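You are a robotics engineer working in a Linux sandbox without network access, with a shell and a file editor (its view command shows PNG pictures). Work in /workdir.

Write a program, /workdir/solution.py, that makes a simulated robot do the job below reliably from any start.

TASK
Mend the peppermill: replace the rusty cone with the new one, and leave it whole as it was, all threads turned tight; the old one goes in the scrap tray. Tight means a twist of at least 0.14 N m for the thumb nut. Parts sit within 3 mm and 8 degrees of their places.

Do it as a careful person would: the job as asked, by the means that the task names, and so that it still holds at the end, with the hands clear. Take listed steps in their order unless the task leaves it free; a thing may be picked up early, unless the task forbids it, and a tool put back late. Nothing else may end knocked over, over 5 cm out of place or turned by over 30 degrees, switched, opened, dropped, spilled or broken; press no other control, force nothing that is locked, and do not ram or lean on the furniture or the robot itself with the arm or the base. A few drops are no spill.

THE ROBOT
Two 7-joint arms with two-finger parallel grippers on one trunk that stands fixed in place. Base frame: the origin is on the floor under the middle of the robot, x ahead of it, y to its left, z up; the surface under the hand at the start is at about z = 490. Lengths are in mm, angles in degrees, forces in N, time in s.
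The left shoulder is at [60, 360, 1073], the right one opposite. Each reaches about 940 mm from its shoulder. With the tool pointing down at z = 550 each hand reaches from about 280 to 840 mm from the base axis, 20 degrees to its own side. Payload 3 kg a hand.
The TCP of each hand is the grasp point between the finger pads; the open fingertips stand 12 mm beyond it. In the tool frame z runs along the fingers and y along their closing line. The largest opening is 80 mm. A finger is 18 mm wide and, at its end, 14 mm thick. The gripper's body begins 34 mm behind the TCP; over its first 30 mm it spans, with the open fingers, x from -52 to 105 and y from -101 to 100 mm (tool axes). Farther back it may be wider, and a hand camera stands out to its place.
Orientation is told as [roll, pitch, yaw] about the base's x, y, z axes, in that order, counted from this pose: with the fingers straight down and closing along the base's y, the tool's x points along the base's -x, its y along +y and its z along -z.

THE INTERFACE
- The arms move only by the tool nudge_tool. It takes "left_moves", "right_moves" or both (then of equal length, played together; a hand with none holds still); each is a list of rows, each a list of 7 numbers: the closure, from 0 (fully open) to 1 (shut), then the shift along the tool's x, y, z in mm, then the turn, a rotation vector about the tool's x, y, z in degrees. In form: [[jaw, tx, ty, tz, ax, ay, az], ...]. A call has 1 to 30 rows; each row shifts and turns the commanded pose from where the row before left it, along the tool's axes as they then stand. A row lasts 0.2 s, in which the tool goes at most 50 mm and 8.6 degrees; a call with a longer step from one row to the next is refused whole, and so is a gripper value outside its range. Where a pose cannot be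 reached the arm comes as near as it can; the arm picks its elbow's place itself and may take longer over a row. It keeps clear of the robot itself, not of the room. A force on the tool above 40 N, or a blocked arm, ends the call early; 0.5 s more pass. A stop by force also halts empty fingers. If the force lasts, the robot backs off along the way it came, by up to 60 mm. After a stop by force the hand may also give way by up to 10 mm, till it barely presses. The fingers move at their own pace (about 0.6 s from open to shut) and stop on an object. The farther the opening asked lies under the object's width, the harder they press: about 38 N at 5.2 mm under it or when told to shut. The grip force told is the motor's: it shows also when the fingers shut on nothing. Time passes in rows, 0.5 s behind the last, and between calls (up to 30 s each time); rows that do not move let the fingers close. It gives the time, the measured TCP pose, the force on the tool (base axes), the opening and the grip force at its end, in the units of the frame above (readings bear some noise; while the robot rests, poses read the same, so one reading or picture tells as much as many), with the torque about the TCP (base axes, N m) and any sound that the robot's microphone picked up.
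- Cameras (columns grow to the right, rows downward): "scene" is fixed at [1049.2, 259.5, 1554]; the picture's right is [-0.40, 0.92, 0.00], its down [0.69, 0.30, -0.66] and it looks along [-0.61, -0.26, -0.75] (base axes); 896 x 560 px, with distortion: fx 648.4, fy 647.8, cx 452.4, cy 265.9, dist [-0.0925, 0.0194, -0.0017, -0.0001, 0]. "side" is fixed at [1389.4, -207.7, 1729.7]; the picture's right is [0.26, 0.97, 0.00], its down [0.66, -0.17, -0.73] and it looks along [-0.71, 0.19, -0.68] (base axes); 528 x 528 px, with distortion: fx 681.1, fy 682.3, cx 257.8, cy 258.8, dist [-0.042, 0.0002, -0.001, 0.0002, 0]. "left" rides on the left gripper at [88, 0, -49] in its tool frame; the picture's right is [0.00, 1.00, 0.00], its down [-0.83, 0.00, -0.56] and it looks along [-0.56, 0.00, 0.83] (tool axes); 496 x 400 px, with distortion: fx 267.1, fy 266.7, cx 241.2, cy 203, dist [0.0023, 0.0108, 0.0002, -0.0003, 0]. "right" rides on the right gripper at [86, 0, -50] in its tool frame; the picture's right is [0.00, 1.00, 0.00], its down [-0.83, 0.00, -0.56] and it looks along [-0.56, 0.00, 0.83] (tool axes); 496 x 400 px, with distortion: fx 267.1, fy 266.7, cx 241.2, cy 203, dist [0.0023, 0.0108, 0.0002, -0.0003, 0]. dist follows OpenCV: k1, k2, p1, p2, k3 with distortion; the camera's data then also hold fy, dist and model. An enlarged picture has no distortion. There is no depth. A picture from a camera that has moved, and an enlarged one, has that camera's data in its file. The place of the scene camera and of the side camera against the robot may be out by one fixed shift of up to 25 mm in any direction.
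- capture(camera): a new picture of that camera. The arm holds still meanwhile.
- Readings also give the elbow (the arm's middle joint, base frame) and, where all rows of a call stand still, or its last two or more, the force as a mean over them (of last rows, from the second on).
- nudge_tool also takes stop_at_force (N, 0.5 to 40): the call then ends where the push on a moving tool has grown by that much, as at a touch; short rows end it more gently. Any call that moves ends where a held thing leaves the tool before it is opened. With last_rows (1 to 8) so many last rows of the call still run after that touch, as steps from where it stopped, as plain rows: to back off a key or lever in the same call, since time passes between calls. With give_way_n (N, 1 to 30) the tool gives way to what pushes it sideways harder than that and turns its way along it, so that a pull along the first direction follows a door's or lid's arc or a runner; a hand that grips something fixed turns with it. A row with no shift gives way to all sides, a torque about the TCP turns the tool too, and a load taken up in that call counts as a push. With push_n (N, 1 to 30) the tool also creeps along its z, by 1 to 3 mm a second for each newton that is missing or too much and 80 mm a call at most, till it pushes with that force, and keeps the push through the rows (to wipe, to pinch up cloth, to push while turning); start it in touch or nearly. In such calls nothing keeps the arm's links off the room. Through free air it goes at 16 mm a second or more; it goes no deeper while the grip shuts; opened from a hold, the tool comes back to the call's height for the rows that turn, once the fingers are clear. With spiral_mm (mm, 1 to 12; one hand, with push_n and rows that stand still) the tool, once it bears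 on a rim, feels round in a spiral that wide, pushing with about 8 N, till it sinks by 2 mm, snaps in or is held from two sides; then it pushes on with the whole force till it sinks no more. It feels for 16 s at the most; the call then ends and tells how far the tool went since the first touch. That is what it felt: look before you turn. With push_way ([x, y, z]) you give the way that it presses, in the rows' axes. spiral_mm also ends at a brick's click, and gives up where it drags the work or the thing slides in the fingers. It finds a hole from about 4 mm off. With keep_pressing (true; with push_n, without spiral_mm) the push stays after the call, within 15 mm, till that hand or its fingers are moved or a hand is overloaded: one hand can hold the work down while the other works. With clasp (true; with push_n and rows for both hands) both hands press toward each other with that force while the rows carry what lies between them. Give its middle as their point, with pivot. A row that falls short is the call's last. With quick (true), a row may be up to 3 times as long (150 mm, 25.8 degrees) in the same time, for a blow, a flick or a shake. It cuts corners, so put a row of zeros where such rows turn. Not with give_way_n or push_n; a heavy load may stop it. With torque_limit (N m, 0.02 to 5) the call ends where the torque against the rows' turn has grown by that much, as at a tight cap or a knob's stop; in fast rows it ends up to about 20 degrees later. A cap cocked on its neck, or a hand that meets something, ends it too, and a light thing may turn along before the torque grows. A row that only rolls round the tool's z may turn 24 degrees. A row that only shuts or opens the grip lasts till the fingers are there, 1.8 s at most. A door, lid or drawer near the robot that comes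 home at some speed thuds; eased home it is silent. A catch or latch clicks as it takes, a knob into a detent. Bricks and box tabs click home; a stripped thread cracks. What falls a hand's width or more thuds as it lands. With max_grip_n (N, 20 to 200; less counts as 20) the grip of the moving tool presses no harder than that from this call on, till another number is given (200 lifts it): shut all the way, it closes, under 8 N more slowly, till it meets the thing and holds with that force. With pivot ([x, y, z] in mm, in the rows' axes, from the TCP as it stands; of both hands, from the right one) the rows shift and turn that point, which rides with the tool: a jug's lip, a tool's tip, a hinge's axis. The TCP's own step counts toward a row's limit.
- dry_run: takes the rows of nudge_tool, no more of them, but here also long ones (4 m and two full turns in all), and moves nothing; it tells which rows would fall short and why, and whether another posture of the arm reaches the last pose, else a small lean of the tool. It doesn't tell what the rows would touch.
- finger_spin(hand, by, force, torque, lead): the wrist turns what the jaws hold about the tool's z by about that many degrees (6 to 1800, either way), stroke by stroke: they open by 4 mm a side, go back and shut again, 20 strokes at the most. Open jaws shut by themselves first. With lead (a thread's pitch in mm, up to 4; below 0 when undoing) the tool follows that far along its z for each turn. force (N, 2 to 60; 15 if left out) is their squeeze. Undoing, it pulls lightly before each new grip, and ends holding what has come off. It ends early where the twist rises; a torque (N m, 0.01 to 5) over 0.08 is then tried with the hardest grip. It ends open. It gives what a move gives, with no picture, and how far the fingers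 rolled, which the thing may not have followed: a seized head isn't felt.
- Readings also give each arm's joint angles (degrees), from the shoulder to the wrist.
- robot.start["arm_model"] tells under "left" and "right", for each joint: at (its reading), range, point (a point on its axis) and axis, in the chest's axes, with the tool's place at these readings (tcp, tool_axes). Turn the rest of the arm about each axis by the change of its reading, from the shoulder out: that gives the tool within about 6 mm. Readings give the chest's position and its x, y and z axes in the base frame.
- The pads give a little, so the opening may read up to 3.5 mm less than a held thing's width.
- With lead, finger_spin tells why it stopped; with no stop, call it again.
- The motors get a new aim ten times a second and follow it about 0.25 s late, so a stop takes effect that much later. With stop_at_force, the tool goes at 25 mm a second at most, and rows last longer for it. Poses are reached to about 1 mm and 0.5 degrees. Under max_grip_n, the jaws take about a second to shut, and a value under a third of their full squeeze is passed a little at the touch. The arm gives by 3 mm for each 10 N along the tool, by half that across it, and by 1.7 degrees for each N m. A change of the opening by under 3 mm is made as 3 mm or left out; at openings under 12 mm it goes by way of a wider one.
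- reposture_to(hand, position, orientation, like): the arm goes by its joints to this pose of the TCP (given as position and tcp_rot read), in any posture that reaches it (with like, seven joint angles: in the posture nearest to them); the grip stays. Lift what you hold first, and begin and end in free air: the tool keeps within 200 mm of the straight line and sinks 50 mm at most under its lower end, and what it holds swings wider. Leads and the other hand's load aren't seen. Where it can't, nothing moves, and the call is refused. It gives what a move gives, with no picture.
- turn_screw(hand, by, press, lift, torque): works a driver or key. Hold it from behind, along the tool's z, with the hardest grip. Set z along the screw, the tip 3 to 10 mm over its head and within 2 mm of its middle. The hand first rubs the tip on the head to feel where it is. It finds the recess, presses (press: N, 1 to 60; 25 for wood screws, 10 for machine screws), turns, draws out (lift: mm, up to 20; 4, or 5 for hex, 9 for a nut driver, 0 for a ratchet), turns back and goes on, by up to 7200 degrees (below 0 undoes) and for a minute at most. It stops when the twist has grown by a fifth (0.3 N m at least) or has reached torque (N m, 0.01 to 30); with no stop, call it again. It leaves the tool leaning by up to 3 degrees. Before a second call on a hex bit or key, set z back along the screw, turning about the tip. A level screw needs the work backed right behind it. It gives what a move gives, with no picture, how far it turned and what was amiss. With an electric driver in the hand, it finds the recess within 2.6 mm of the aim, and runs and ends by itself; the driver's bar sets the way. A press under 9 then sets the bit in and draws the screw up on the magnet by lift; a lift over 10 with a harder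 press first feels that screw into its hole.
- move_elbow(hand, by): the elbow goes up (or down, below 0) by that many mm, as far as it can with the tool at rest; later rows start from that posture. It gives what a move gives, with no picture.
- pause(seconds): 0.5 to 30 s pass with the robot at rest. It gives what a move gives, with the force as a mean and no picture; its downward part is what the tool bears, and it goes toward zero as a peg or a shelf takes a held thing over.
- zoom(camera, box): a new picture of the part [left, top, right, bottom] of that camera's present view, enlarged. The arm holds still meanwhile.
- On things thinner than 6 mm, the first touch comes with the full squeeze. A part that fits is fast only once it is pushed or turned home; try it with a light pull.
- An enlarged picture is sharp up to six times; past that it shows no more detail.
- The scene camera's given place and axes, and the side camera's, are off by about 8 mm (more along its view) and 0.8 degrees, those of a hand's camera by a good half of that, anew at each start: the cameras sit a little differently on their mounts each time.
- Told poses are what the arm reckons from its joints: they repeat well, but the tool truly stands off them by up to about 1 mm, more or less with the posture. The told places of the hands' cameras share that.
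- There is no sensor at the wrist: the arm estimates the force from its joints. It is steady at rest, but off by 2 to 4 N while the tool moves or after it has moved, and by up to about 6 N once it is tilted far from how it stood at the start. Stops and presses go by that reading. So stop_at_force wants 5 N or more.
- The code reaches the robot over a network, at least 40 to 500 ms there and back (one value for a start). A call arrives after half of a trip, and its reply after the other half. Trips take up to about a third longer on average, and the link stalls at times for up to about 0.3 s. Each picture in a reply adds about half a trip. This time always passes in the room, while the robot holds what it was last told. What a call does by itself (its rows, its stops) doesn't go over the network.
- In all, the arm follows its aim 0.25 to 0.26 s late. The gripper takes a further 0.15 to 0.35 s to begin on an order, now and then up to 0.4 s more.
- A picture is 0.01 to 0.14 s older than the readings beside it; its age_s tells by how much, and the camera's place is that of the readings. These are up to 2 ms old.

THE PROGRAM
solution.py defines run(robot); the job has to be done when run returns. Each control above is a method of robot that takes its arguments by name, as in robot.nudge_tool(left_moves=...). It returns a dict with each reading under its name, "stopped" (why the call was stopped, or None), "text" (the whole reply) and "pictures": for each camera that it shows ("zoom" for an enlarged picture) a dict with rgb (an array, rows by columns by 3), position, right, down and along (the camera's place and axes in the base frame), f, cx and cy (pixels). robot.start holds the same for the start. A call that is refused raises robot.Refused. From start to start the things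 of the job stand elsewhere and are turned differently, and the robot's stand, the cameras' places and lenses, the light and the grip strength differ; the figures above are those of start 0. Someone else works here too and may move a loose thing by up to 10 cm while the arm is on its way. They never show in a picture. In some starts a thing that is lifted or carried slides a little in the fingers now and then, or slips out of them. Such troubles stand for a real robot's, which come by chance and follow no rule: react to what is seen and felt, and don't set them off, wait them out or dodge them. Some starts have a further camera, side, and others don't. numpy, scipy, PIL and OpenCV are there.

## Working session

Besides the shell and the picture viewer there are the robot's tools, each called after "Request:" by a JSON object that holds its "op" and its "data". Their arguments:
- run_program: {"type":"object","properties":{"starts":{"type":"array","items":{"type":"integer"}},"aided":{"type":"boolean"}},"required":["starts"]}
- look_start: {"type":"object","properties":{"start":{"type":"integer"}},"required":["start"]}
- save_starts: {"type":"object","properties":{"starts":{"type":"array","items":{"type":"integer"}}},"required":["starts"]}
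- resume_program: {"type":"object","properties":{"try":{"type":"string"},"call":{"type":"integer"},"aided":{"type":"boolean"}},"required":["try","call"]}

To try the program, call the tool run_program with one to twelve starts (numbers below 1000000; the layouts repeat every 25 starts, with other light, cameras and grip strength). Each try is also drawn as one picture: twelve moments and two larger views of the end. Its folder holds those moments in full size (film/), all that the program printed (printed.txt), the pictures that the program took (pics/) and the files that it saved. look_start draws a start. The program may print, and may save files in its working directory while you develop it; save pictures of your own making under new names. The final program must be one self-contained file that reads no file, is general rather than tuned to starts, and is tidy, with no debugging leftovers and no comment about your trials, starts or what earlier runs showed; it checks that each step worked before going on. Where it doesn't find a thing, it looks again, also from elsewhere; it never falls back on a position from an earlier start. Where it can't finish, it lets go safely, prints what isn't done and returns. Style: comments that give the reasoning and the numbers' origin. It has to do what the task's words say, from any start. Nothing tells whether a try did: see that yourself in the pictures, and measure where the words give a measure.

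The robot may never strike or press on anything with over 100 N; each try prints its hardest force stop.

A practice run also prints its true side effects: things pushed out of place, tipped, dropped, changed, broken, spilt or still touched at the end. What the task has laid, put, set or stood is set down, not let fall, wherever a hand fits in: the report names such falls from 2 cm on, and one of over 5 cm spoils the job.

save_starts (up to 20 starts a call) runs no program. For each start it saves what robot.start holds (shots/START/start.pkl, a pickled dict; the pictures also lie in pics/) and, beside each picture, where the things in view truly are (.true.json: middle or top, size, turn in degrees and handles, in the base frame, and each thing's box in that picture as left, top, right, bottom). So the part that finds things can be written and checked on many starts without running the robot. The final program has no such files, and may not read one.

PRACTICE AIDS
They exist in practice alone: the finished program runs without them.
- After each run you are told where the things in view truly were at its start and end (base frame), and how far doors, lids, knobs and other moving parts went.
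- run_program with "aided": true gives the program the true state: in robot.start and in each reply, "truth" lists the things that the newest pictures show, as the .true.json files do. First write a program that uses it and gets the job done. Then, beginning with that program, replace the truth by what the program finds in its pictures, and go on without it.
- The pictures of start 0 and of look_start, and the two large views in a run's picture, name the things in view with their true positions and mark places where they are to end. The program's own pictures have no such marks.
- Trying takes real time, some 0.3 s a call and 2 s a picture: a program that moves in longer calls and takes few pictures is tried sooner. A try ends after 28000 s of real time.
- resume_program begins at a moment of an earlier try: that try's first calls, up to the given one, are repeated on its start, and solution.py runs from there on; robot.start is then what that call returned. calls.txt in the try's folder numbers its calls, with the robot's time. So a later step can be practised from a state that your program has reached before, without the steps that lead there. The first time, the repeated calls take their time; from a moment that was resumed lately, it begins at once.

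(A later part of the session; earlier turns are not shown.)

```bash
cd /workdir; cat src/e_eyes.py
```

```text
# ------------------------------------------------------------------------- seeing and getting about

FOUND = 0.45   # the share of a model's edges that has to show for a thing to count as found
GLIMPSED = 0.3   # the same for a thing that is known to be there, and may be half hidden
LIKELY = 0.4   # the same over two views; bare table or another thing gives up to 0.35
SURE = 0.52    # from this share on, a search does not try further places
LEVEL = 6.0    # a thing that leans less than this counts as standing
LOOK_HEIGHT = RIM + 120.0   # the TCP over the mill's foot for a look: any held part clears the tip


class Bench:
    """What is known of the things on the table, and the looks and paths that go with it."""

    def __init__(self, robot):
        self.robot = robot
        self.arm = Arm(robot, 'left')
        self.lens = View(robot.start['pictures']['left'])
        self.mount = inv(self.arm.pose) @ self.lens.told
        self.error = np.eye(4)
        self.mill = self.board = None
        self.stack = {}    # the parts on the spindle, each with its pose in the mill's frame
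        self.loose = {}    # the things on the table, each with its pose
        self.lost = {}     # the things that have to be looked for, each with its last known place
        self.searches = 0
        self.held = None   # the part in the fingers
        self.hold = None   # its pose in the tool frame
        self.grip_width = 0.0
        self.makeshift = False   # whether the present hold only serves to lay the part down
        self.nut_bias = None   # how much too high the pictures show the nut
        self.bare = None   # gives the distance from points to the edge of the bare table top
        self.spots = []    # where a part may be laid

    def place(self, part):
        return self.mill @ self.stack[part]

    def things(self, but=()):
        """Shape and pose of everything that stands on the table or sits on the spindle."""
        known = [(part.shape, self.place(part)) for part in self.stack if part not in but]
        known += [(thing.shape, pose) for thing, pose in self.loose.items() if thing not in but]
        return known + [(shape, pose) for shape, pose in ((MILL, self.mill), (BOARD, self.board))
                        if pose is not None and shape not in but]

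    def table(self):
        return self.mill[2, 3] - BOARD_THICKNESS

    def gaps(self, points, but=()):
        """The distances of points from the table and from all that is on it."""
        return np.min([points[:, 2] - self.table()]
                      + [shape.gap(apply(inv(at), points)) for shape, at in self.things(but)], 0)

    def clearance(self, pose, opening, load=True):
        """The least gap between the hand at this pose, with its load, and anything else."""
        points = hand_points(opening)
        if self.held and load:
            points = np.vstack([points, apply(self.hold, self.held.shape.points)])
        # The wrist's housing fits into a ball of 80 mm radius.
        return min(self.gaps(apply(pose, points)).min(),
                   self.gaps(self.arm.wrist(pose)[None])[0] - 80)

    def move(self, *goals):
        self.heed(self.arm.move(*goals))

    def heed(self, stopped):
        """After a move that had to run to its end."""
        self.check_fingers()
        if stopped:
            raise Setback(f'the arm was stopped: {stopped}')

    def check_fingers(self):
        if self.held and self.arm.opening < self.grip_width - 4:
            part, self.held = self.held, None
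            self.lost[part] = self.arm.pose[:3, 3]
            raise Setback(f'the {part.name} slipped out of the fingers')

    def travel(self, goal):
        """Up, across and down. It crosses as low as is safe, so that a slip would fall little."""
        ends = (self.arm.aim, goal)
        opening = max(self.arm.opening, self.arm.asked)
        lowest = max(pose[2, 3] for pose in ends)
        for height in np.arange(lowest, max(lowest, self.mill[2, 3] + 280) + 1, 15):
            a, b = (self.arm.within_reach(shift(z=height - pose[2, 3]) @ pose, 0) for pose in ends)
            if all(self.clearance(pose, opening) > 12 for pose in self.arm.line(a, b, step=20)):
                break
        self.move(a, b, goal)

    def look(self, points, margin, but=()):
        """An enlarged picture that shows these points and margin mm around them."""
        local = apply(inv(self.arm.pose @ self.mount @ self.error), points)
        pixels = self.lens.pixels(local)
        extra = margin * self.lens.focal[0] / max(local[:, 2].mean(), 50.0)
        low = np.clip(pixels.min(axis=0) - extra, 0, self.lens.limit)
        high = np.clip(pixels.max(axis=0) + extra, 0, self.lens.limit)
        # The box keeps the picture's proportions, and more than six times shows nothing new.
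        half = self.lens.limit / 2 * np.clip(((high - low) / self.lens.limit).max(), 1 / 6, 1)
        middle = np.clip((low + high) / 2, half, self.lens.limit - half)
        box = np.round([*(middle - half), *(middle + half)]).astype(int).tolist()
        view = View(self.robot.zoom(camera='left', box=box)['pictures']['zoom'], self.error)
        if tray in but:   # its outline is strong, and the soft shadows along it must not count
            view.grain = max(view.grain, 8.0)
        view.screens = [(Shape(4.0, *finger_blocks(self.arm.opening)), self.arm.pose)]
        view.screens += [(shape, pose) for shape, pose in self.things(but) if shape is not BOARD]
        if self.held and self.held not in but:
            view.screens.append((self.held.shape, self.arm.pose @ self.hold))
        return view

    def vantage(self, point, height, swing=0.0):
        """A tool pose from which the camera, 88 mm behind the TCP, sees the point well."""
        # It stays off the robot's trunk and off the waiting right hand.
        point = np.maximum(point + [0, 0, height], (350, -280, 0))
        return self.arm.within_reach(tool(point, bearing(point - self.arm.shoulder) + swing))

    # ----- the mill

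    def spot_mill(self, view, height=None):
        """The mill's pose from its blue bowl and its edges; its yaw is good up to quarter turns."""
        best = (0.0, None)
        eye = view.pose[:3, 3]
        for rim in blue_bowls(view):
            if height is None:
                stretches = np.arange(0.86, 1.07, 0.02)
            else:
                stretches = [(height + RIM - eye[2]) / (rim[2] - eye[2])]
            poses = [shift(*(eye + (rim - eye) * stretch)) @ shift(z=-RIM) @ turn(z=yaw)
                     for stretch in stretches for yaw in range(0, 90, 5)]
            spread = [5, 5, 10 if height is None else 0.3, 0.1, 0.1, 5]
            best = max(best, locate(view, MILL, poses, 9, spread, tries=5), key=lambda hit: hit[0])
        return best[1] if best[0] > 0.35 else None

    def first_sight(self):
        """Find the mill from high up: where the cameras first showed blue, else all over."""
        height = self.arm.pose[2, 3]
        guesses = [rim for picture in self.robot.start['pictures'].values()
                   for rim in blue_bowls(View(picture))[:1]]
        for x, y, *_ in guesses + [(x, y) for x in (700, 500) for y in (150, -100, 400)]:
            self.move(self.arm.within_reach(tool((x - 60, y, height), 0)))
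            picture = self.robot.capture(camera='left')['pictures']['left']
            for rim in blue_bowls(View(picture)):
                view = self.look([rim - [0, 0, 20]], 115)
                pose = self.spot_mill(view)
                if pose is not None:
                    return view, pose
        raise Failure('the mill was not found')

    def calibrate(self):
        """Find the mill and, together with it, how the camera truly sits on the hand.

        The camera may be 12 mm off its told place, and a bore leaves a play of 0.4 mm. Views of
        the mill from three sides show the level part of that error and the camera's turn; the
        finger pads show the part along the fingers.
        """
        view, pose = self.first_sight()
        self.mill = pose
        views, poses = [view], [pose]
        for swing in (0, 130, -130):
            over = self.mill[:3, 3] + [0, 0, LOOK_HEIGHT + 15]
            self.travel(self.arm.within_reach(tool(over, self.arm.middle_yaw(over) + swing)))
            view = self.look(self.mill_top(), 25, but=[MILL])
            pose = self.spot_mill(view)
            if pose is None or apart(pose, self.mill) > 35:
                raise Setback('the mill was not where it had been seen')
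            views.append(view)
            poses.append(pose)

        # A first guess: the shift of the camera that makes the views agree on the mill's place.
        rows = [np.c_[np.eye(3), -view.told[:3, :3]] for view in views] + [np.eye(6)[3:] / 20]
        guess = np.linalg.lstsq(np.vstack(rows), np.concatenate([p[:3, 3] for p in poses]
                                                                + [np.zeros(3)]), rcond=None)[0]
        mill, error = shift(*guess[:3]) @ turn(z=bearing(pose[:3, 0])), shift(*guess[3:])
        sights = [(view, MILL) for view in views]
        spread = [8, 8, 8, 0.7, 0.7, 0.7, 8, 8, 8, 0.02, 0.02, 3]

        def place(x):
            camera = inv(varied(error, x[:6]))
            return [camera @ (inv(view.told) @ varied(mill, x[6:]) if shape is MILL
                              else inv(self.mount)) for view, shape in sights]

        x, _ = fit(sights, place, spread, (4, 3, 2, 1, 0.6))
        mill, error = varied(mill, x[6:]), varied(error, x[:6])

        self.error = error
        self.travel(self.arm.within_reach(tool(over, self.arm.middle_yaw(over))))
        rises = []
        for opening in (20.0, 40.0):
            self.arm.grip(opening)
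            pads = fingers(self.arm.opening)
            view = self.look(apply(self.arm.pose, pads.points), 14)
            view.screens = []
            starts = [shift(z=dz) @ self.arm.pose for dz in np.arange(-14, 14.1, 0.5)]
            share, pose = locate(view, pads, starts, 1.5, [1, 1, 3, 0.1, 0.1, 0.1])
            if share < FOUND:
                raise Setback('the finger pads were not seen')
            rises.append(pose[2, 3] - self.arm.pose[2, 3])
            sights.append((view, pads))
        # Pads that seem too high mean a camera, and with it a mill, that lie lower.
        lower = shift(z=-np.mean(rises))
        mill, error = lower @ mill, inv(view.told) @ lower @ view.told @ error
        x, share = fit(sights, place, spread)
        if share < FOUND:
            raise Setback('the views of the mill disagree')
        self.mill, self.error = self.level(varied(mill, x[6:])), varied(error, x[:6])

    @staticmethod
    def level(pose):
        return shift(*pose[:3, 3]) @ turn(z=bearing(pose[:3, 0]))

    def mill_top(self):
        return apply(self.mill, [(x, y, 85) for x in (-64, 64) for y in (-64, 64)]
                     + [(0, 0, SPINDLE_TIP + 14)])

    def see_mill(self):
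        """Renew the mill's pose from where the hand is. Returns the picture."""
        view = self.look(self.mill_top(), 3, but=[MILL])
        poses = [self.mill @ turn(z=yaw) for yaw in (0, -4, 4, -8, 8, -12, 12)]
        share, pose = locate(view, MILL, poses, 5, [3, 3, 0.3, 0.05, 0.05, 5], tries=2)
        if share < GLIMPSED:
            self.find_mill_again()
            raise Setback('the mill had been moved')
        self.mill = self.level(pose)
        return view

    def find_mill_again(self):
        if not self.held:   # the fingers may be shut on the nut, and would lift the mill by it
            self.arm.grip(NUT_WIDTH + 30)
        self.move(self.arm.within_reach(shift(z=self.mill[2, 3] + 300 - self.arm.aim[2, 3])
                                        @ self.arm.aim))
        for swing in (0, -100, 70):
            self.travel(self.vantage(self.mill[:3, 3], 330, swing))
            view = self.look([self.mill[:3, 3] + [0, 0, RIM]], 200, but=[MILL, *self.stack])
            pose = self.spot_mill(view, self.mill[2, 3])
            if pose is not None:
                old = bearing(self.mill[:3, 0])
                self.mill = shift(*pose[:3, 3]) @ turn(z=old + wrap(bearing(pose[:3, 0]) - old, 90))
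                return
        raise Failure('the mill was not found again')

    def see_on_spindle(self, view, part, yaws, rises):
        """The best fit of a part on the spindle: share of edges found, pose in the mill's frame."""
        screens = view.screens
        view.screens = [s for s in screens if s[0] not in (part.shape, MILL)] + [(MILL, self.mill)]
        poses = [self.mill @ shift(z=part.seat + rise) @ turn(z=yaw)
                 for yaw in yaws for rise in rises]
        # A loose crank sags by some degrees, the other parts stay level.
        lean = 2.5 if part is crank else 0.5
        share, pose = locate(view, part.shape, poses, 0.3, [0.2, 0.2, 1, lean, lean, 4])
        view.screens = screens
        local = inv(self.mill) @ pose
        return share, shift(z=local[2, 3]) @ turn(z=bearing(local[:3, 0]))

    def see_nut(self):
        """Renew the mill's pose and the nut's height on it. Returns its rise over the seat."""
        share, pose = self.see_on_spindle(self.see_mill(), nut, [0], np.arange(-1, 10, 0.4))
        if share < GLIMPSED:
            if self.rise() > THREAD - 2:   # so far up, it may have fallen off
                self.lost[nut] = self.mill[:3, 3]
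                del self.stack[nut]
            raise Setback('the thumb nut was not seen on the spindle')
        if self.nut_bias is None:   # at the first look it is still tight on its seat
            self.nut_bias = pose[2, 3] - nut.seat
        self.stack[nut] = shift(z=-self.nut_bias) @ pose
        return self.rise()

    def rise(self):
        return self.stack[nut][2, 3] - nut.seat

    def see_crank(self):
        """Renew the crank's yaw. The nut or a finger may hide its arm, so try other sides."""
        corners = apply(self.mill, [(x, y, crank.seat + 20) for x in (-75, 75) for y in (-75, 75)])
        for swing in (None, 100, -60):
            if swing:
                self.travel(self.vantage(self.mill[:3, 3], LOOK_HEIGHT + 15, swing))
            view = self.look(corners, 0, but=[crank])
            share, pose = self.see_on_spindle(view, crank, range(0, 360, 3), [0])
            if share > FOUND:
                self.stack[crank] = shift(z=crank.seat) @ turn(z=bearing(pose[:3, 0]))
                return
        raise Setback('the crank was not seen on the spindle')

    def see_hold(self):
        """Renew the held part's pose. Between the pads it can slide, and swing about their line."""
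        part, pose = self.held, self.arm.pose @ self.hold
        points = part.shape.points[np.hypot(*part.shape.points[:, :2].T) < 60]
        view = self.look(apply(pose, points), 8, but=[part])
        axes = self.arm.pose[:3, [2, 0, 1]]
        share, seen = refine(view, part.shape, pose, [0.5, 0.5, 0.5, 2, 0.5, 1], axes)
        poses = [self.arm.pose @ turn(y=swing) @ self.hold for swing in range(-18, 19, 3)]
        other, slid = locate(view, part.shape, poses, 7, [3, 3, 0.5, 2, 0.5, 4], axes)
        if other > share + 0.05:
            share, seen = other, slid
        if share < GLIMPSED:
            self.makeshift = True
            raise Setback(f'the {part.name} was not seen in the fingers')
        self.hold = inv(self.arm.pose) @ seen

    # ----- the table

    def survey(self):
        """Find the green board, and map the bare table top between it and the robot."""
        x, y, top = self.mill[:3, 3]
        self.travel(tool((x - 230, y + 40, top + 380), 0))
        view = View(self.robot.capture(camera='left')['pictures']['left'], self.error)
        cell, origin = 4.0, np.array([x - 400, y - 480])
        grid = origin + cell * np.stack(np.meshgrid(np.arange(190), np.arange(240)), -1)

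        def colours(height):
            return np.log(view.colours(np.dstack([grid, 0 * grid[..., 0] + height])) + 4)

        red, green, blue = np.moveaxis(colours(top), -1, 0)
        mask = ((green - red > 0.15) & (green - blue > -0.1)).astype(np.uint8)
        patches = cv2.findContours(cv2.morphologyEx(mask, cv2.MORPH_OPEN, np.ones((3, 3))),
                                   cv2.RETR_EXTERNAL, cv2.CHAIN_APPROX_NONE)[0]
        patches = [patch for patch in patches if cv2.contourArea(patch) * cell**2 > 4000]
        if not patches:
            raise Setback('the board was not seen')
        middle, sides, yaw = cv2.minAreaRect(np.vstack(patches))
        rough = (shift(*(origin + cell * np.array(middle)), self.table())
                 @ turn(z=yaw if sides[0] > sides[1] else yaw + 90))
        view.screens = self.things()
        share, pose = locate(view, BOARD, [rough @ turn(z=swing) for swing in (-1, 0, 1)], 8,
                             [3, 3, 0.1, 0.01, 0.01, 1])
        self.board = pose if share > FOUND else rough

        # Bare wood is what looks like the strip just around the board; its grooves are narrow.
        colour = cv2.medianBlur(colours(self.table()), 5)
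        gap = BOARD.gap(apply(inv(self.board), np.dstack([grid, 0 * red + top - 1])))
        unlike = colour - np.median(colour[(gap > 20) & (gap < 60)], axis=0)
        wood = ((abs(unlike[..., 0] - unlike[..., 1]) < 0.12) & (abs(unlike[..., 1]) < 0.4)
                & (abs(unlike[..., 1] - unlike[..., 2]) < 0.25) & (gap > 0))
        room = cell * cv2.distanceTransform(np.pad(wood, 1).astype(np.uint8), cv2.DIST_L2, 3)
        self.bare = lambda points: map_coordinates(
            room, ((points[:, :2] - origin) / cell + 1).T[::-1], order=1)
        # The robot's side of the mill comes first: a part that rolls off there stays in reach.
        self.spots = sorted(grid[::4, ::4][room[1:-1:4, 1:-1:4] > 40],
                            key=lambda spot: np.linalg.norm(spot - [x - 150, y + 40]))

    # ----- loose things

    def in_tray(self, part):
        if part not in self.loose or tray not in self.loose:
            return False
        x, y, _ = apply(inv(self.loose[tray]) @ self.loose[part], part.shape.middle)
        return abs(x) < 41.6 and abs(y) < 51.6

    def see_close(self, thing, pose, half):
        """The thing's pose within half mm of this one, from an enlarged picture, or None."""
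        view = self.look(apply(pose, thing.shape.points), half, but=[thing])
        upright = thing.shape.round and tilt(pose) < LEVEL
        swings = [0] if upright else np.arange(-16, 17, 4)
        lean = 0.3 if upright or thing is tray else 3.0
        poses = [shift(*pose[:3, 3]) @ turn(z=swing) @ shift(*-pose[:3, 3]) @ pose
                 for swing in swings]
        share, pose = locate(view, thing.shape, poses, half, [5, 5, 0.5, lean, lean, 5])
        return pose if share > FOUND and view.in_sight(thing.shape, pose) > 0.5 else None

    def two_sides(self, point, size):
        """Two tool poses whose cameras stand well apart and see past the mill to this point."""
        ring = point + size * np.array([(0, 0, 0), (1, 0, 0), (0, 1, 0), (-1, 0, 0), (0, -1, 0)])

        def sight(pose):
            camera = pose @ self.mount
            hidden = MILL.hides(apply(inv(self.mill), ring), apply(inv(self.mill), camera[:3, 3]))
            shown = self.lens.shows(self.lens.pixels(apply(inv(camera), ring)))
            return 0.1 + np.mean(shown & ~hidden)

        poses = [self.vantage(np.array([*point[:2], self.mill[2, 3]]), LOOK_HEIGHT + 15, swing)
                 for swing in sorted(range(-150, 151, 30), key=abs)]
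        return max(itertools.combinations(filter(self.arm.reaches, poses), 2),
                   key=lambda pair: math.prod(map(sight, pair))
                   * min(apart(*(pose @ self.mount for pose in pair)), 145))

    def see_lying(self, thing, point):
        """The best fit (score, pose) of a thing that lies any way at about this point."""
        shape, views = thing.shape, []
        half = shape.size + 18
        for pose in self.two_sides(point, shape.size):
            self.travel(pose)
            views.append(self.look([point], half + 0.7 * shape.size, but=[thing]))
        hits = []
        for first, second in (views, views[::-1]):
            for pose in sweep(first, thing, point, half):
                share, pose = triangulate(first, second, thing, pose)
                share *= min(1, *(2 * view.in_sight(shape, pose) for view in views))
                # It has to rest on something, which tells a nut or bridge from its flipped twin,
                # and it cannot lie inside another thing.
                gaps = self.gaps(apply(pose, shape.points))
                hits.append((share - 0.04 * max(abs(gaps.min()) - 2, 0) - np.mean(gaps < -2), pose))
        score, pose = max(hits, key=lambda hit: hit[0])
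        if tilt(pose @ inv(thing.rest)) < LEVEL:
            pose = self.level(pose @ inv(thing.rest)) @ thing.rest
        # The two views give its height to 2 mm; those of table, board and tray are known better.
        gap = self.gaps(apply(pose, shape.points), but=[MILL, *self.stack]).min()
        return score, shift(z=-np.clip(gap, -2, 2) if gap < 5 else 0) @ pose

    def clues(self, thing, middle, fallen):
        """Where the thing may be, by a wide picture of this point; the likeliest place first."""
        points, strength = oddities(self.look([middle], 1000), thing.shape.size, middle[2] + 8)
        if fallen:   # known things are left out of that picture, but it may lie on or in them
            nooks = [*apply(self.mill, [(x, y, RIM - 6) for x in (-30, 30) for y in (-30, 30)]),
                     apply(self.mill, (0, 0, SPINDLE_TIP))]
            if tray in self.loose:
                nooks.append(apply(self.loose[tray], (0, 0, 18)))
            points, strength = np.vstack([points, *nooks]), np.r_[strength, [0.3] * len(nooks)]
        distance = np.linalg.norm((points - middle)[:, :2], axis=1)
        order = np.argsort(-np.minimum(strength, 0.8) / (100 + distance))
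        return points[order][distance[order] < 270][:10]

    def follow_clues(self, thing, middle, fallen, tried):
        """Yield the fits (score, pose) of a thing at the clues around a point, from two sides."""
        for swing in (0, -130):
            self.travel(self.vantage(middle, 300, swing))
            for point in self.clues(thing, middle, fallen):
                if all(np.linalg.norm(point - old) > 0.7 * thing.shape.size for old in tried):
                    tried.append(point)
                    score, pose = self.see_lying(thing, point)
                    yield score, pose
                    if score > GLIMPSED:   # a look that is centred on it may show more
                        yield self.see_lying(thing, apply(pose, thing.shape.middle))

    def search(self, thing, around, fallen=True):
        """Look for a thing near a point, then farther out."""
        self.searches += 1
        if self.searches > 24:
            raise Failure(f'the {thing.name} keeps getting lost')
        self.loose.pop(thing, None)
        self.lost[thing] = around
        best, tried = (LIKELY, None), []
        for offset in (0, 0), (0, 250), (0, -250), (-220, 0), (200, 0), (-220, 300), (-220, -300):
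            middle = np.array([*(around[:2] + offset), self.mill[2, 3]])
            if apart(shift(*middle), shift(*self.arm.shoulder)) > 1000:
                continue
            for hit in self.follow_clues(thing, middle, fallen, tried):
                best = max(best, hit, key=lambda hit: hit[0])
                if best[0] > SURE:
                    break
            if best[1] is not None:
                self.loose[thing] = best[1]
                del self.lost[thing]
                return
        raise Failure(f'the {thing.name} was not found')

    def find_lost(self, part):
        """A part that slipped may have slid back down the spindle, or lie on the table."""
        last = self.lost[part]
        self.loose.pop(part, None)
        self.arm.grip(40.0)
        if apart(shift(*last), self.mill) < 100:
            self.travel(self.vantage(self.mill[:3, 3], LOOK_HEIGHT))
            self.see_mill()
            seats = [self.mill @ shift(z=part.seat) @ turn(z=yaw) for yaw in range(0, 360, 90)]
            view = self.look(np.vstack([apply(seat, part.shape.points) for seat in seats]), 10)
            yaws = range(0, part.period, 3) if part in (crank, bridge) else [0]
            share, pose = self.see_on_spindle(view, part, yaws, [0] if part is crank else range(10))
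            if share > FOUND:
                self.stack[part] = pose
                del self.lost[part]
                return
        self.search(part, last)
```

```bash
cd /workdir; sed -n 1,360p src/f_job.py
```

```text
# ------------------------------------------------------------------------------------- handling

HOVER = 55.0     # the TCP's height over a grip for the last look
ROOM = 14.0      # how much wider than a part the fingers open to take it or let it go
STROKE = 300.0   # the last joint runs through 328 degrees


def width_at(part, pose, grasp):
    return part.span(inv(grasp) @ pose)[1]


class Handler(Bench):
    """Taking parts and putting them down. After a Setback each step goes on from what is so."""

    def __init__(self, robot):
        super().__init__(robot)
        self.other = Arm(robot, 'right')
        self.yaws = {}   # how each part sat on the spindle at first
        self.failed = []   # the grasps that were tried in vain since the last good one

    def insist(self, step, *arguments):
        for _ in range(6):
            try:
                return step(*arguments)
            except Setback as setback:
                print(f'Trying again: {setback}.')
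        raise Failure('six attempts failed')

    # ----- choosing a grasp

    def grasps(self, part, pose, yaw=None):
        """Tool poses that hold an upright part, those nearest to this yaw of the tool first."""
        yaw = self.arm.coordinates(self.arm.aim)[3] if yaw is None else yaw
        for lean in (0, 10, -10, 20, -20) if part.shape is CONE else (0,):
            poses = [pose @ shift(z=part.grip) @ turn(z=skew) @ turn(y=lean) @ DOWN
                     for skew in part.skews]
            if part is not crank:
                poses.sort(key=lambda grasp: abs(self.arm.coordinates(grasp)[3] - yaw))
            yield from poses

    def over_spindle(self, part, grasp):
        """From a grasp of the seated part, the pose in which its foot is 5 mm over the tip."""
        return shift(z=SPINDLE_TIP + 5 - part.seat) @ grasp

    def seating(self, part, hold, exact=False):
        """The tool pose that seats a part held like this, turned as it was if that can be."""
        for yaw in sorted(range(0, 1 if exact else 360, part.period), key=lambda a: abs(wrap(a))):
            pose = self.mill @ shift(z=part.seat) @ turn(z=self.yaws[part] + yaw) @ inv(hold)
            if self.arm.reaches(pose) and self.arm.reaches(self.over_spindle(part, pose)):
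                return pose
        return None

    def fits(self, grasp, opening):
        """Whether the arm reaches a grasp and can come to it along the fingers."""
        return all(self.arm.reaches(pose) and self.clearance(pose, opening, load=False) > 0.3
                   for pose in (grasp @ shift(z=-back) for back in (0, 25, HOVER)))

    def opening_for(self, part, pose, grasp):
        """How far the fingers open for a grasp, less far where it is cramped; 0 if neither fits."""
        width = width_at(part, pose, grasp)
        return next((width + room for room in (ROOM, 6) if self.fits(grasp, width + room)), 0)

    def untried(self, pose):
        return all(apart(pose, old) > 10 or abs(pose - old)[:3, :3].max() > 0.3
                   for old in self.failed)

    def feasible(self, part, pose, grasps):
        """Those of the grasps that the hand can take, and that are unlike the failed ones."""
        return (grasp for grasp in grasps if self.untried(grasp) and part.clears(inv(grasp) @ pose)
                and self.opening_for(part, pose, grasp))

    def proper_grasp(self, part, pose):
        """A grasp of a standing part from which it is seated, if it can be as it sat; or None."""
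        if tilt(pose) > LEVEL:
            return None
        # The nut is taken with the hand wound up for its first turn.
        wound = self.arm.middle_yaw(self.mill[:3, 3]) + STROKE / 2
        grasps = self.feasible(part, pose, self.grasps(part, pose, wound if part is nut else None))
        if part in (bridge, wheel, crank):
            return min(grasps, default=None, key=lambda grasp: [
                self.seating(part, inv(grasp) @ pose, exact) is None for exact in (True, False)])
        return next(grasps, None)

    def makeshift_grasp(self, part, pose):
        """Any grasp across a shank or bar of a part that lies tilted or cramped; or None.

        The hand leans toward the part's top as far as there is room, which makes it easier to
        stand the part up. From 100 degrees between the two on, the right hand has to help anyway.
        """
        # The pads hold a shank that lies 20 degrees askew, and the stubby nut however it lies.
        askews = range(-80, 81, 20) if part is nut else (0, 20, -20)
        choices = []
        for point, skews in part.handles:
            for skew, lean, askew in itertools.product(skews, range(-180, 180, 8), askews):
                grasp = pose @ shift(*point) @ turn(z=skew) @ turn(y=lean) @ DOWN @ turn(x=askew)
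                slant = tilt(grasp @ DOWN)
                cost = min(abs(lean), 100) + 0.3 * slant + 3 * abs(askew)
                # Up to 14 mm higher the very fingertips still pinch it.
                choices += [(cost + rise**3 / 20, shift(z=rise) @ grasp)
                            for rise in (0, 3, 6, 8, 10, 12, 14) if slant < 50]
        choices.sort(key=lambda choice: choice[0])
        centred = (grasp @ shift(y=part.span(inv(grasp) @ pose)[0]) for _, grasp in choices)
        return next(self.feasible(part, pose, centred), None)

    # ----- taking

    def close_on(self, part, pose, grasp):
        """Come down around the part, shut the fingers and check that they hold it."""
        opening = self.arm.asked
        self.move(grasp @ shift(z=-28))
        # A touch on the last 3 mm is only the fingertips meeting what the part lies on.
        if self.arm.feel(grasp, 7.0) and (inv(self.arm.aim) @ grasp)[2, 3] > 3:
            self.move(grasp @ shift(z=-HOVER))
            raise Setback(f'the fingers met something at the {part.name}')
        self.arm.play([grasp] * 2)
        self.arm.grip(0.0)
        # The pads give, and more so at their very tips.
        if not -5.5 < self.arm.opening - width_at(part, pose, grasp) < 3:
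            self.arm.grip(opening)
            self.move(grasp @ shift(z=-HOVER))
            raise Setback(f'the fingers did not close on the {part.name}')
        self.note_hold(part, pose)

    def note_hold(self, part, pose):
        for known in self.stack, self.loose, self.lost:
            known.pop(part, None)
        self.held, self.hold, self.grip_width = part, inv(self.arm.pose) @ pose, self.arm.opening
        self.hold[1, 3] -= part.span(self.hold)[0]   # the pads draw it onto their middle plane
        self.makeshift = False

    def take_off(self, part):
        """Lift a part off the spindle."""
        for _ in range(2):
            pose = self.place(part)
            grasp = next((g for g in self.grasps(part, pose) if self.arm.reaches(g)
                          and self.arm.reaches(self.over_spindle(part, g))), None)
            if grasp is None:
                raise Failure(f'the {part.name} is out of reach')
            self.arm.asked = width_at(part, pose, grasp) + ROOM
            self.travel(self.arm.within_reach(shift(z=LOOK_HEIGHT - part.seat - part.grip) @ grasp))
            self.see_mill()
            if part is crank:
                self.see_crank()
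            change = self.place(part) @ inv(pose)
            if abs(bearing(change[:3, 0])) < 10:
                break
        self.close_on(part, self.place(part), change @ grasp)
        self.heed(self.arm.feel(self.over_spindle(part, self.arm.aim), 10.0))

    def drag(self, part, pose):
        """Draw a cramped part 60 mm into the open under the shut fingertips, if there is a way."""
        points, others = apply(pose, part.shape.points), self.things(but=[part, BOARD])

        def room(step, things):
            return min(shape.gap(apply(inv(at), points + step + [0, 0, 3])).min()
                       for shape, at in things)

        steps = [step for step in (60 * turn(z=way)[:3, 0] for way in ALL_ROUND)
                 if all(room(share * step, self.things(but=[part])) > 0 for share in (0.3, 0.6, 1))]
        # The palm needs 110 mm of room at most; beyond that, nearer to the robot is better.
        steps.sort(key=lambda step: apart(shift(*step) @ pose, shift(*self.arm.shoulder)) / 4
                   - min(room(step, others), 110))
        for lean, step, (handle, _), yaw in itertools.product((0, -20, 20, 40), steps[:6],
                                                              part.handles, ALL_ROUND):
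            x, y, _ = apply(pose, handle)
            top = points[np.hypot(*(points[:, :2] - [x, y]).T) < 18, 2].max()
            touch = shift(x, y, top + 7) @ turn(z=yaw) @ turn(y=lean) @ DOWN @ shift(z=-12)
            if self.untried(touch) and all(self.fits(shift(*(share * step)) @ touch, 0)
                                           for share in (0, 0.5, 1)):
                self.arm.asked = 0.0
                self.travel(touch @ shift(z=-HOVER))
                self.move(touch @ shift(z=-10))
                del self.loose[part]
                self.lost[part] = np.array([x, y, top]) + step / 2
                self.failed.append(touch)
                if self.arm.feel(shift(z=-20) @ touch, 6.0, 10.0):
                    # Another millimetre makes 3 N, and the pads grip better than the table does.
                    self.move(shift(z=-1) @ self.arm.aim)
                    self.arm.feel(shift(*step) @ self.arm.aim, 10.0)
                self.move(self.arm.aim @ shift(z=-HOVER))
                return True
        return False

    def lift(self, part):
        """Draw the part out along the fingers. Had they caught the mill, 13 N would hang on."""
        start = self.arm.aim
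        stopped = self.arm.feel(start @ shift(z=-28), 9.0)
        self.check_fingers()
        if stopped:
            self.lost[part] = start[:3, 3]
            self.arm.feel(start, 9.0)
            self.let_go()
            raise Setback(f'the {part.name} did not come free')
        self.failed = []

    def pick_up(self, part):
        """Take a part from where it lies, after a last look from close by."""
        for _ in range(8):
            just_found = part in self.lost
            if just_found:
                self.find_lost(part)
            if part not in self.loose:
                return
            pose = self.loose[part]
            proper = self.proper_grasp(part, pose)
            grasp = self.makeshift_grasp(part, pose) if proper is None else proper
            if (grasp is None or len(self.failed) % 3 == 2) and self.drag(part, pose):
                continue
            if grasp is None and not self.failed:
                raise Failure(f'the hand cannot get at the {part.name}')
            if grasp is None:   # only the grasps that have failed before are left
                self.failed = []
                continue
            self.arm.asked = self.opening_for(part, pose, grasp)
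            self.travel(grasp @ shift(z=-HOVER))
            seen = self.see_close(part, pose, 12)
            if seen is None and not just_found:
                self.lost[part] = pose[:3, 3]
                continue
            # The mill may hide a part from here that the search has just seen from elsewhere.
            self.loose[part] = seen = pose if seen is None else seen
            if apart(seen, pose) < 4 and abs(bearing((seen @ inv(pose))[:3, 0])) < 5:
                # Unless the grasp succeeds, the fingers may have pushed the part anywhere.
                self.failed.append(grasp)
                self.lost[part] = seen[:3, 3]
                self.close_on(part, seen, seen @ inv(pose) @ grasp)
                self.makeshift = proper is None
                return self.lift(part)
        raise Setback(f'the {part.name} did not stay where it was seen')

    # ----- putting down

    def lower(self, goal, beyond=6.0):
        """Go down till the load meets something. Returns how far over the goal that was."""
        stopped = self.arm.feel(shift(z=-beyond) @ goal, 6.0, 10.0)
        self.check_fingers()
        return self.arm.pose[2, 3] - goal[2, 3] if stopped else -math.inf

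    def let_go(self):
        self.held = None
        self.arm.grip(self.grip_width + ROOM)
        self.move(self.arm.within_reach(shift(z=HOVER) @ self.arm.aim, 0))

    def footing(self, part):
        """How the held part can meet a level top, as upright as the hand allows; or None.

        Set on the edge of its foot and let go, it rocks upright. A cone's weight lies 13 mm over a
        foot of 17 mm radius, so it does so from up to 51 degrees; the others are about as steady.
        """
        axis = np.cross(inv(self.hold)[:3, 2], [0, 0, -1])
        # With a finger on its top or foot, no other hand could take it: it is laid down any way.
        for lean in range(0, 40 if abs(self.hold[1, 2]) < 0.5 else 180, 3):
            pose = turn(*(lean * axis / max(np.linalg.norm(axis), 1e-9)))
            pose = shift(z=-apply(pose, part.shape.points)[:, 2].min()) @ pose
            grasp = pose @ inv(self.hold)
            if tilt(grasp @ DOWN) < 48 and apply(grasp, PALM.points)[:, 2].min() > 2:
                return pose
        return None

    def free_place(self, part, footing):
        """Where to set the held part down like this, with room to take it again.

        Returns the tool's pose for that, and the pose in which the part will settle.
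        """
        now = bearing((self.arm.aim @ self.hold @ inv(footing))[:3, 0])
        others = self.things(but=[BOARD])
        for spot, swing in itertools.product(self.spots, (0, 45, -45, 90, -90, 135, -135, 180)):
            place = shift(*spot, self.table()) @ turn(z=now + swing)
            points, settled = apply(place @ footing, part.shape.points), place @ part.rest
            goal = place @ footing @ inv(self.hold)
            # If the part has slid up between the fingers, their tips meet the table first.
            tips = apply(goal, [(x, y, 12) for x in (-9, 9) for y in (-40, 40)])[:, 2].min()
            goal = shift(z=max(self.table() + 1 - tips, 0)) @ goal
            if (self.bare(points).min() > 25 and self.arm.slack(goal) > 40
                    and all(shape.gap(apply(inv(at), points)).min() > 50 for shape, at in others)
                    and self.fits(goal, self.grip_width + ROOM)
                    and self.clearance(shift(z=15) @ goal, 60, load=False) > 14
                    and next(self.feasible(part, settled, self.grasps(part, settled)), None)
                    is not None):
                return goal, settled
        raise Failure(f'there is no room for the {part.name}')

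    def set_on_table(self, part):
        """Stand the held part on bare table near the mill."""
        footing = self.footing(part)
        if footing is None:
            return self.turn_over(part)
        goal, settled = self.free_place(part, footing)
        # The last 50 mm are felt for, in case something has been put there.
        self.travel(shift(z=50) @ goal)
        stopped = self.arm.feel(shift(z=10) @ goal, 6.0)
        self.check_fingers()
        # A part that meets the table aslant rights itself in the fingers, and so comes down farther.
        beyond = np.clip(self.clearance(goal, self.grip_width, load=False), 3, 25)
        if stopped or self.lower(goal, beyond) > 8:
            self.spots = [spot for spot in self.spots if apart(shift(*spot), settled) > 40]
            self.move(shift(z=30) @ self.arm.aim)
            raise Setback(f'the {part.name} did not meet the table where it should')
        if tilt(footing) < 40:
            self.loose[part] = settled
        else:
            self.lost[part] = settled[:3, 3]
        self.let_go()

    def unload(self):
        if self.held:
            self.set_on_table(self.held)

    def turn_over(self, part):
        """Pass a part that is held from below to the right hand, which stands it on the table."""
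        left, right, home = self.arm, self.other, self.other.aim
        middle = np.array([self.mill[0, 3] - 200, 0, self.table() + 230])
        # The left hand swings inward till the part's top faces the right hand.
        yaw, lean = min(itertools.product((90, -90), range(0, 91, 5)),
                        key=lambda a: (tool(middle, a[0], (-a[1], 0)) @ self.hold)[1, 2])
        self.travel(tool(middle, yaw))
        self.move(tool(middle, yaw, (-lean, 0)))
        self.renew_hold()
        pose = left.pose @ self.hold
        in_the_way = Shape(4.0, *finger_blocks(left.opening), *PALM.pieces)
        grasps = (pose @ shift(x, y, max(z, 11)) @ turn(z=skew) @ DOWN
                  for (x, y, z), skews in part.handles for skew in skews)
        grasp = max((g for g in grasps if right.reaches(g) and part.clears(inv(g) @ pose)),
                    key=lambda g: min(6, in_the_way.gap(apply(
                        inv(left.pose) @ g, hand_points(width_at(part, pose, g)))).min()),
                    default=None)
        if grasp is None:
            raise Failure(f'the right hand cannot get at the {part.name}')
        right.asked = width_at(part, pose, grasp) + ROOM
        try:
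            if right.move(grasp @ shift(z=-120), grasp @ shift(z=-35)) or right.feel(grasp, 7.0):
                right.move(grasp @ shift(z=-120))
                raise Setback('the hands met')
            right.grip(0.0)
            self.held = None
            left.grip(self.grip_width + ROOM)
            left.move(left.aim @ shift(z=-60), tool(middle + [0, 430, 100], 0))
            self.arm = right
            self.note_hold(part, pose)
            self.grip_width = part.span(self.hold)[1]
            self.move(tool(middle, right.coordinates(right.aim)[3]))
            self.insist(self.unload)
        finally:
            self.arm = left
            right.move(shift(z=max(middle[2] - right.aim[2, 3], 0)) @ right.aim, home)

    def renew_hold(self):
        """For laying a part down the reckoned hold will do, if the camera cannot make it out."""
        with contextlib.suppress(Setback):
            self.see_hold()


# ------------------------------------------------------------------------------------------ job

TIGHT = 0.14   # N m


class Mender(Handler):
```

```bash
cd /workdir; sed -n 361,700p src/f_job.py
```

```text
    """The steps of the job."""

    def __init__(self, robot):
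        super().__init__(robot)
        self.home = self.arm.aim
        self.idle_torques = []   # what the arm reads about the spindle with nothing in its fingers

    def take_stock(self):
        """Note how bridge and crank stand, and find the board, the tray and the new cone."""
        self.stack = {part: shift(z=part.seat) for part in (old_cone, wheel, nut)}
        _, pose = self.see_on_spindle(self.see_mill(), bridge, (0, 90), [0])
        self.mill = self.mill @ turn(z=90 * round(bearing(pose[:3, 0]) / 90))
        self.stack[bridge] = shift(z=bridge.seat)
        self.see_crank()
        self.yaws = {part: bearing(pose[:3, 0]) for part, pose in self.stack.items()}
        self.survey()
        self.search(tray, self.mill[:3, 3] + [0, -150, 0], fallen=False)
        self.search(new_cone, self.mill[:3, 3] + [0, 150, 0], fallen=False)

    def take(self, part):
        """Get a part into the fingers, upright, from wherever it is."""
        for _ in range(6):
            if part in self.lost or part in self.loose:
                self.pick_up(part)
            if part is nut and part in self.stack:
                self.unscrew()
            elif part in self.stack:
                self.take_off(part)
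            if not self.makeshift and tilt(self.hold @ DOWN) < 25:
                return
            self.renew_hold()
            self.set_on_table(part)
        raise Failure(f'the {part.name} cannot be set upright')

    def park(self, part):
        self.take(part)
        self.renew_hold()
        self.set_on_table(part)

    def scrap(self):
        """Stand the rusty cone in the tray."""
        try:
            self.take(old_cone)
        except Failure:
            if self.in_tray(old_cone):
                return   # it has slipped into the tray, to where the hand does not fit in
            raise
        if tray in self.loose:
            self.travel(self.arm.within_reach(shift(z=90) @ self.tray_goal(), 0))
            seen = self.see_close(tray, self.loose[tray], 15)
            if seen is None:
                self.lost[tray] = self.loose[tray][:3, 3]
            else:
                self.loose[tray] = seen
        if tray in self.lost:
            self.search(tray, self.lost[tray], fallen=False)
        self.see_hold()
        self.set_in_tray()

    def set_in_tray(self):
        goal = self.tray_goal()
        self.travel(shift(z=30) @ goal)
        stopped = self.arm.feel(shift(z=10) @ goal, 6.0)
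        self.check_fingers()
        if stopped or abs(self.lower(goal)) > 5.9:
            self.move(shift(z=40) @ self.arm.aim)
            raise Setback('the rusty cone did not meet the floor of the tray')
        pose = shift(*(self.arm.pose @ self.hold)[:2, 3], self.loose[tray][2, 3] + TRAY_FLOOR)
        self.let_go()
        seen = self.see_close(old_cone, pose, 12)
        if seen is None:
            self.lost[old_cone] = pose[:3, 3]
            raise Setback('the rusty cone was not seen in the tray')
        self.loose[old_cone] = seen

    def tray_goal(self):
        """The tool pose that stands the held cone in the tray, as near its middle as can be."""
        middle = self.loose[tray] @ shift(z=TRAY_FLOOR)
        outward = bearing(middle[:3, 3] - self.arm.shoulder)
        now = bearing((self.arm.aim @ self.hold)[:3, 0])
        # The floor of 83 x 103 mm leaves the skirt 25 and 35 mm to each side.
        places = list(itertools.product((0, 15, -15), (0, 25, -25)))
        for lean, place in itertools.product((0, 8, 16), places):
            foot = apply(middle, [*place, 16.7 * math.sin(math.radians(lean))])
            for way, swing in itertools.product((0, 40, -40) if lean else (0,),
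                                                sorted(range(-180, 180, 20), key=abs)):
                goal = (shift(*foot) @ turn(z=outward + way) @ turn(y=-lean)
                        @ turn(z=now + swing - outward - way) @ inv(self.hold))
                if self.arm.slack(goal) > 8 and self.fits(goal, self.grip_width + ROOM):
                    return goal
        raise Failure('the hand cannot get at the tray')

    def put_on(self, part):
        """Thread a part onto the spindle and lower it to its seat."""
        self.take(part)
        if part is new_cone:   # it is round, so it goes in turned as it is
            self.yaws[part] = bearing((inv(self.mill) @ self.arm.aim @ self.hold)[:3, 0])
        over = self.over_spindle(part, self.aim_at_seat(part))
        self.travel(self.arm.within_reach(shift(z=8) @ over, 0))
        self.see_mill()
        self.see_hold()
        goal = self.aim_at_seat(part)
        over = self.over_spindle(part, goal)
        self.move(over)
        self.arm.play([self.arm.aim] * 3)
        # The arm is good to a millimetre and a bore has 0.3 mm of play. The chamfers make up the
        # rest: the arm gives 1 mm sideways to 7 N, which takes about twice that push on them.
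        stopped = self.arm.feel(shift(z=-13) @ over, 14.0, 10.0)
        stopped = stopped or self.arm.feel(shift(z=5) @ goal, 9.0)
        self.check_fingers()
        rise = self.arm.pose[2, 3] - goal[2, 3] if stopped else self.lower(goal)
        if rise > 2.5 or rise < -6:
            self.heed(self.arm.feel(over, 10.0))
            raise Setback(f'the {part.name} did not go down to its seat')
        yaw = bearing((inv(self.mill) @ goal @ self.hold)[:3, 0])
        self.stack[part] = shift(z=part.seat) @ turn(z=yaw)
        self.let_go()

    def aim_at_seat(self, part):
        goal = self.seating(part, self.hold)
        if goal is None:
            raise Failure(f'the {part.name} cannot be brought to its seat')
        return goal

    # ----- the nut

    def around_nut(self, rise, swing):
        """The tool on the spindle's axis, swung from the middle of the last joint's range."""
        point = self.mill[:3, 3] + [0, 0, nut.seat + nut.grip + rise]
        return tool(point, self.arm.middle_yaw(point) + swing)

    def roll(self, angle, rise=0.0, **options):
        """Turn the hand about its own axis, rising evenly; above zero undoes the nut."""
        count = max(math.ceil(abs(angle) / 23), 1)
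        return self.arm.play([shift(z=rise * share) @ self.arm.aim @ turn(z=-angle * share)
                              for share in np.arange(1, count + 1) / count], **options)

    def twist(self, angle, extra=0.0):
        """Turn the nut, following its thread. A jam ends the turn before it can drag the mill."""
        lead = angle / 360 * PITCH
        self.stack[nut] = shift(z=lead) @ self.stack[nut]
        return self.roll(angle, lead + extra, torque_limit=0.45 if angle > 0 else 0.3)

    def grip_nut(self, swing):
        """Wind the open hand to swing, renew the nut's rise, and shut the fingers on it."""
        self.arm.grip(NUT_WIDTH + ROOM)
        if apart(self.arm.aim, self.mill) > 3 or self.arm.aim[2, 3] > self.place(nut)[2, 3] + 30:
            self.travel(self.arm.within_reach(self.around_nut(70, swing)))
            self.see_mill()
            self.move(self.around_nut(30, swing))
            self.heed(self.arm.feel(self.around_nut(self.rise(), swing), 7.0))
        else:
            self.heed(self.roll(self.arm.coordinates(self.around_nut(0, swing))[3]
                                - self.arm.coordinates(self.arm.aim)[3]))
        self.move(self.around_nut(self.rise(), swing))
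        self.idle_torques.append(self.arm.torque[2])
        self.move(self.around_nut(self.see_nut(), swing))
        self.idle_torques.append(self.arm.torque[2])
        self.arm.grip(0.0)
        if abs(self.arm.opening - NUT_WIDTH) > 2.5:
            self.arm.grip(NUT_WIDTH + ROOM)
            raise Setback('the fingers did not close on the thumb nut')

    def unscrew(self):
        """Undo the nut stroke by stroke, and lift it off as soon as a light pull finds it free."""
        for _ in range(16):
            self.grip_nut(-STROKE / 2)
            hold = inv(self.arm.pose) @ self.place(nut)
            # Near the thread's end the hand runs ahead of it, to keep the free nut off the tip.
            ahead = 0.8 if self.rise() > THREAD - 2.5 else 0.0
            self.twist(STROKE, ahead)
            low = self.arm.aim
            if ahead and not self.arm.feel(shift(z=8) @ low, 6.0, 10.0):
                self.note_hold(nut, self.arm.pose @ hold)
                self.grip_width = NUT_WIDTH
                self.check_fingers()
                self.move(self.arm.within_reach(shift(z=5) @ self.arm.aim, 0))
                return
            if ahead:
                self.move(shift(z=-ahead) @ low)
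        raise Failure('the thumb nut does not come off')

    def start_nut(self):
        """Set the nut on the spindle's tip and give it its first turn."""
        self.take(nut)
        self.travel(self.arm.within_reach(self.around_nut(25, STROKE / 2), 0))
        self.see_mill()
        self.see_hold()
        turned = self.around_nut(0, STROKE / 2) @ self.hold
        axis = shift(*self.mill[:3, 3]) @ shift(z=SPINDLE_TIP) @ turn(z=bearing(turned[:3, 0]))
        goal = axis @ inv(self.hold)
        self.move(shift(z=5) @ goal)
        self.arm.play([self.arm.aim] * 3)
        if abs(self.lower(goal)) > 4:
            self.move(shift(z=20) @ goal)
            raise Setback('the thumb nut did not meet the spindle')
        # Another millimetre keeps it pressed on the tip with about 3 N.
        axis[2, 3] += self.arm.aim[2, 3] - goal[2, 3] - 1.0
        self.arm.play([axis @ shift(z=-angle / 360 * PITCH) @ turn(z=-angle) @ inv(self.hold)
                       for angle in np.linspace(0, STROKE, 39)[1:]], torque_limit=0.3)
        self.check_fingers()
        self.held, self.stack[nut] = None, shift(z=nut.seat + THREAD - 1)

    def screw_down(self):
        """Run the nut down to a third of a turn short of its seat."""
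        if nut in self.lost:
            self.find_lost(nut)
        if nut not in self.stack:
            self.start_nut()
        for _ in range(14):
            self.grip_nut(STROKE / 2)
            left = self.rise() / PITCH * 360
            if left < 170:
                break
            # As long as the thread may not have caught, the hand presses lightly.
            press = 1.0 if self.rise() > THREAD - 0.7 else 0.0
            if self.twist(-min(STROKE, left - 120), -press) and self.rise() < PITCH:
                break
        else:
            raise Failure('the thumb nut does not run down its thread')
        self.arm.grip(NUT_WIDTH + ROOM)

    def tighten(self):
        """Turn the nut on in small steps till the pads slip on it.

        They do so at 0.2 to 0.35 N m, which is tight and overdoes nothing. One reading is good to
        0.08 N m, hence the mean of eight, taken against the readings with open fingers.
        """
        self.grip_nut(STROKE / 2)
        # Pressed down by 2 mm, about 7 N, the mill holds more twist before it turns along.
        self.move(shift(z=-2) @ self.arm.aim)
        torques, yaw = [0.0] * 7, bearing(self.mill[:3, 0])
        for _ in range(int(STROKE / 10)):
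            self.heed(self.roll(-10, -0.1))
            torques.append(self.arm.torque[2] - np.mean(self.idle_torques))
            if torques[-1] > TIGHT / 2:
                self.see_mill()
            # The mill turns along only from 0.3 N m on, so that tells as much.
            dragged = wrap(yaw - bearing(self.mill[:3, 0])) > 6
            tight = dragged or np.mean(torques[-8:]) > 1.15 * TIGHT
            if tight:
                break
        self.arm.grip(NUT_WIDTH + ROOM)
        self.move(shift(z=40) @ self.arm.aim)
        if not tight:
            raise Setback('the thumb nut is not tight')

    def crank_offset(self):
        """Look at the mill from above. Returns how far the crank is turned from how it was."""
        self.travel(self.vantage(self.mill[:3, 3], LOOK_HEIGHT + 15))
        self.see_mill()
        self.see_crank()
        return wrap(bearing(self.stack[crank][:3, 0]) - self.yaws[crank])

    def set_crank(self):
        """Nudge the crank back to how it was, with the fingers astride its arm."""
        for _ in range(3):
            offset = self.crank_offset()
            if abs(offset) < 2.5:
                return
            path = [self.mill @ turn(z=self.yaws[crank] + a) @ shift(35, 0, crank.seat + 14)
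                    for a in np.linspace(offset, 0, 2 + int(abs(offset) / 4))]
            # Leaning the hand 6 degrees gains 20 mm of reach.
            choices = [[pose @ turn(x=lean) @ turn(z=swing) @ DOWN for pose in path]
                       for lean in (0, 6, -6) for swing in (0, 180)]
            poses = next((poses for poses in choices if all(map(self.arm.reaches, poses))), None)
            if poses is None:
                return
            self.arm.asked = 28.0
            self.move(self.arm.within_reach(shift(z=60) @ poses[0], 0), shift(z=20) @ poses[0])
            self.heed(self.arm.feel(poses[0], 7.0))
            self.arm.grip(14.5)   # the arm is 12.7 mm wide
            self.heed(self.arm.play(poses + poses[-1:] * 2))
            self.arm.grip(28.0)
            self.move(self.arm.within_reach(shift(z=60) @ self.arm.aim, 0))

    def fasten(self):
        """Screw the nut on tight, with the crank where it was.

        The nut may take the crank along as it seats. The crank still turns under the tight nut,
        so it is then turned back, and the nut is tried once more.
        """
        self.insist(self.screw_down)
        for _ in range(3):
            self.insist(self.tighten)
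            if abs(self.insist(self.crank_offset)) < 4:
                return
            self.insist(self.set_crank)
        raise Failure('the crank does not stay in its place')

    # ----- the whole

    def plan(self):
        """The steps in their order, each as its wording, its method and the method's arguments."""
        return [('find the mill', self.calibrate),
                ('find the tray and the new cone', self.take_stock),
                *((f'take off the {part.name}', self.park, part)
                  for part in (nut, crank, wheel, bridge)),
                ('put the rusty cone in the tray', self.scrap),
                *((f'put on the {part.name}', self.put_on, part)
                  for part in (new_cone, bridge, wheel, crank)),
                ('screw the thumb nut on tight', self.fasten)]

    def withdraw(self):
        """Lay down what is still held, and take the open hand up and back to where it began."""
        with contextlib.suppress(Failure):
            self.insist(self.unload)
        if self.held:   # there is no free place, so it is set on whatever is below
            self.arm.feel(shift(z=self.table() - self.arm.aim[2, 3]) @ self.arm.aim)
        self.arm.grip(min(self.arm.opening + ROOM, 80.0))
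        rise = max(self.home[2, 3] - self.arm.aim[2, 3], 0)
        self.arm.move(shift(z=min(rise, HOVER)) @ self.arm.aim,
                      self.arm.within_reach(shift(z=rise) @ self.arm.aim), self.home)


def run(robot):
    mender = Mender(robot)
    steps = mender.plan()
    try:
        # The right hand waits out of the left arm's way.
        mender.other.move(tool((400, -560, mender.other.aim[2, 3]), 0))
        while steps:
            mender.insist(*steps[0][1:])
            del steps[0]
        print('The mill is mended.')
    except (Failure, robot.Refused) as reason:
        print(f'Stopped: {reason}. Not done: {", ".join(step[0] for step in steps)}.')
    with contextlib.suppress(robot.Refused):
        mender.withdraw()
```

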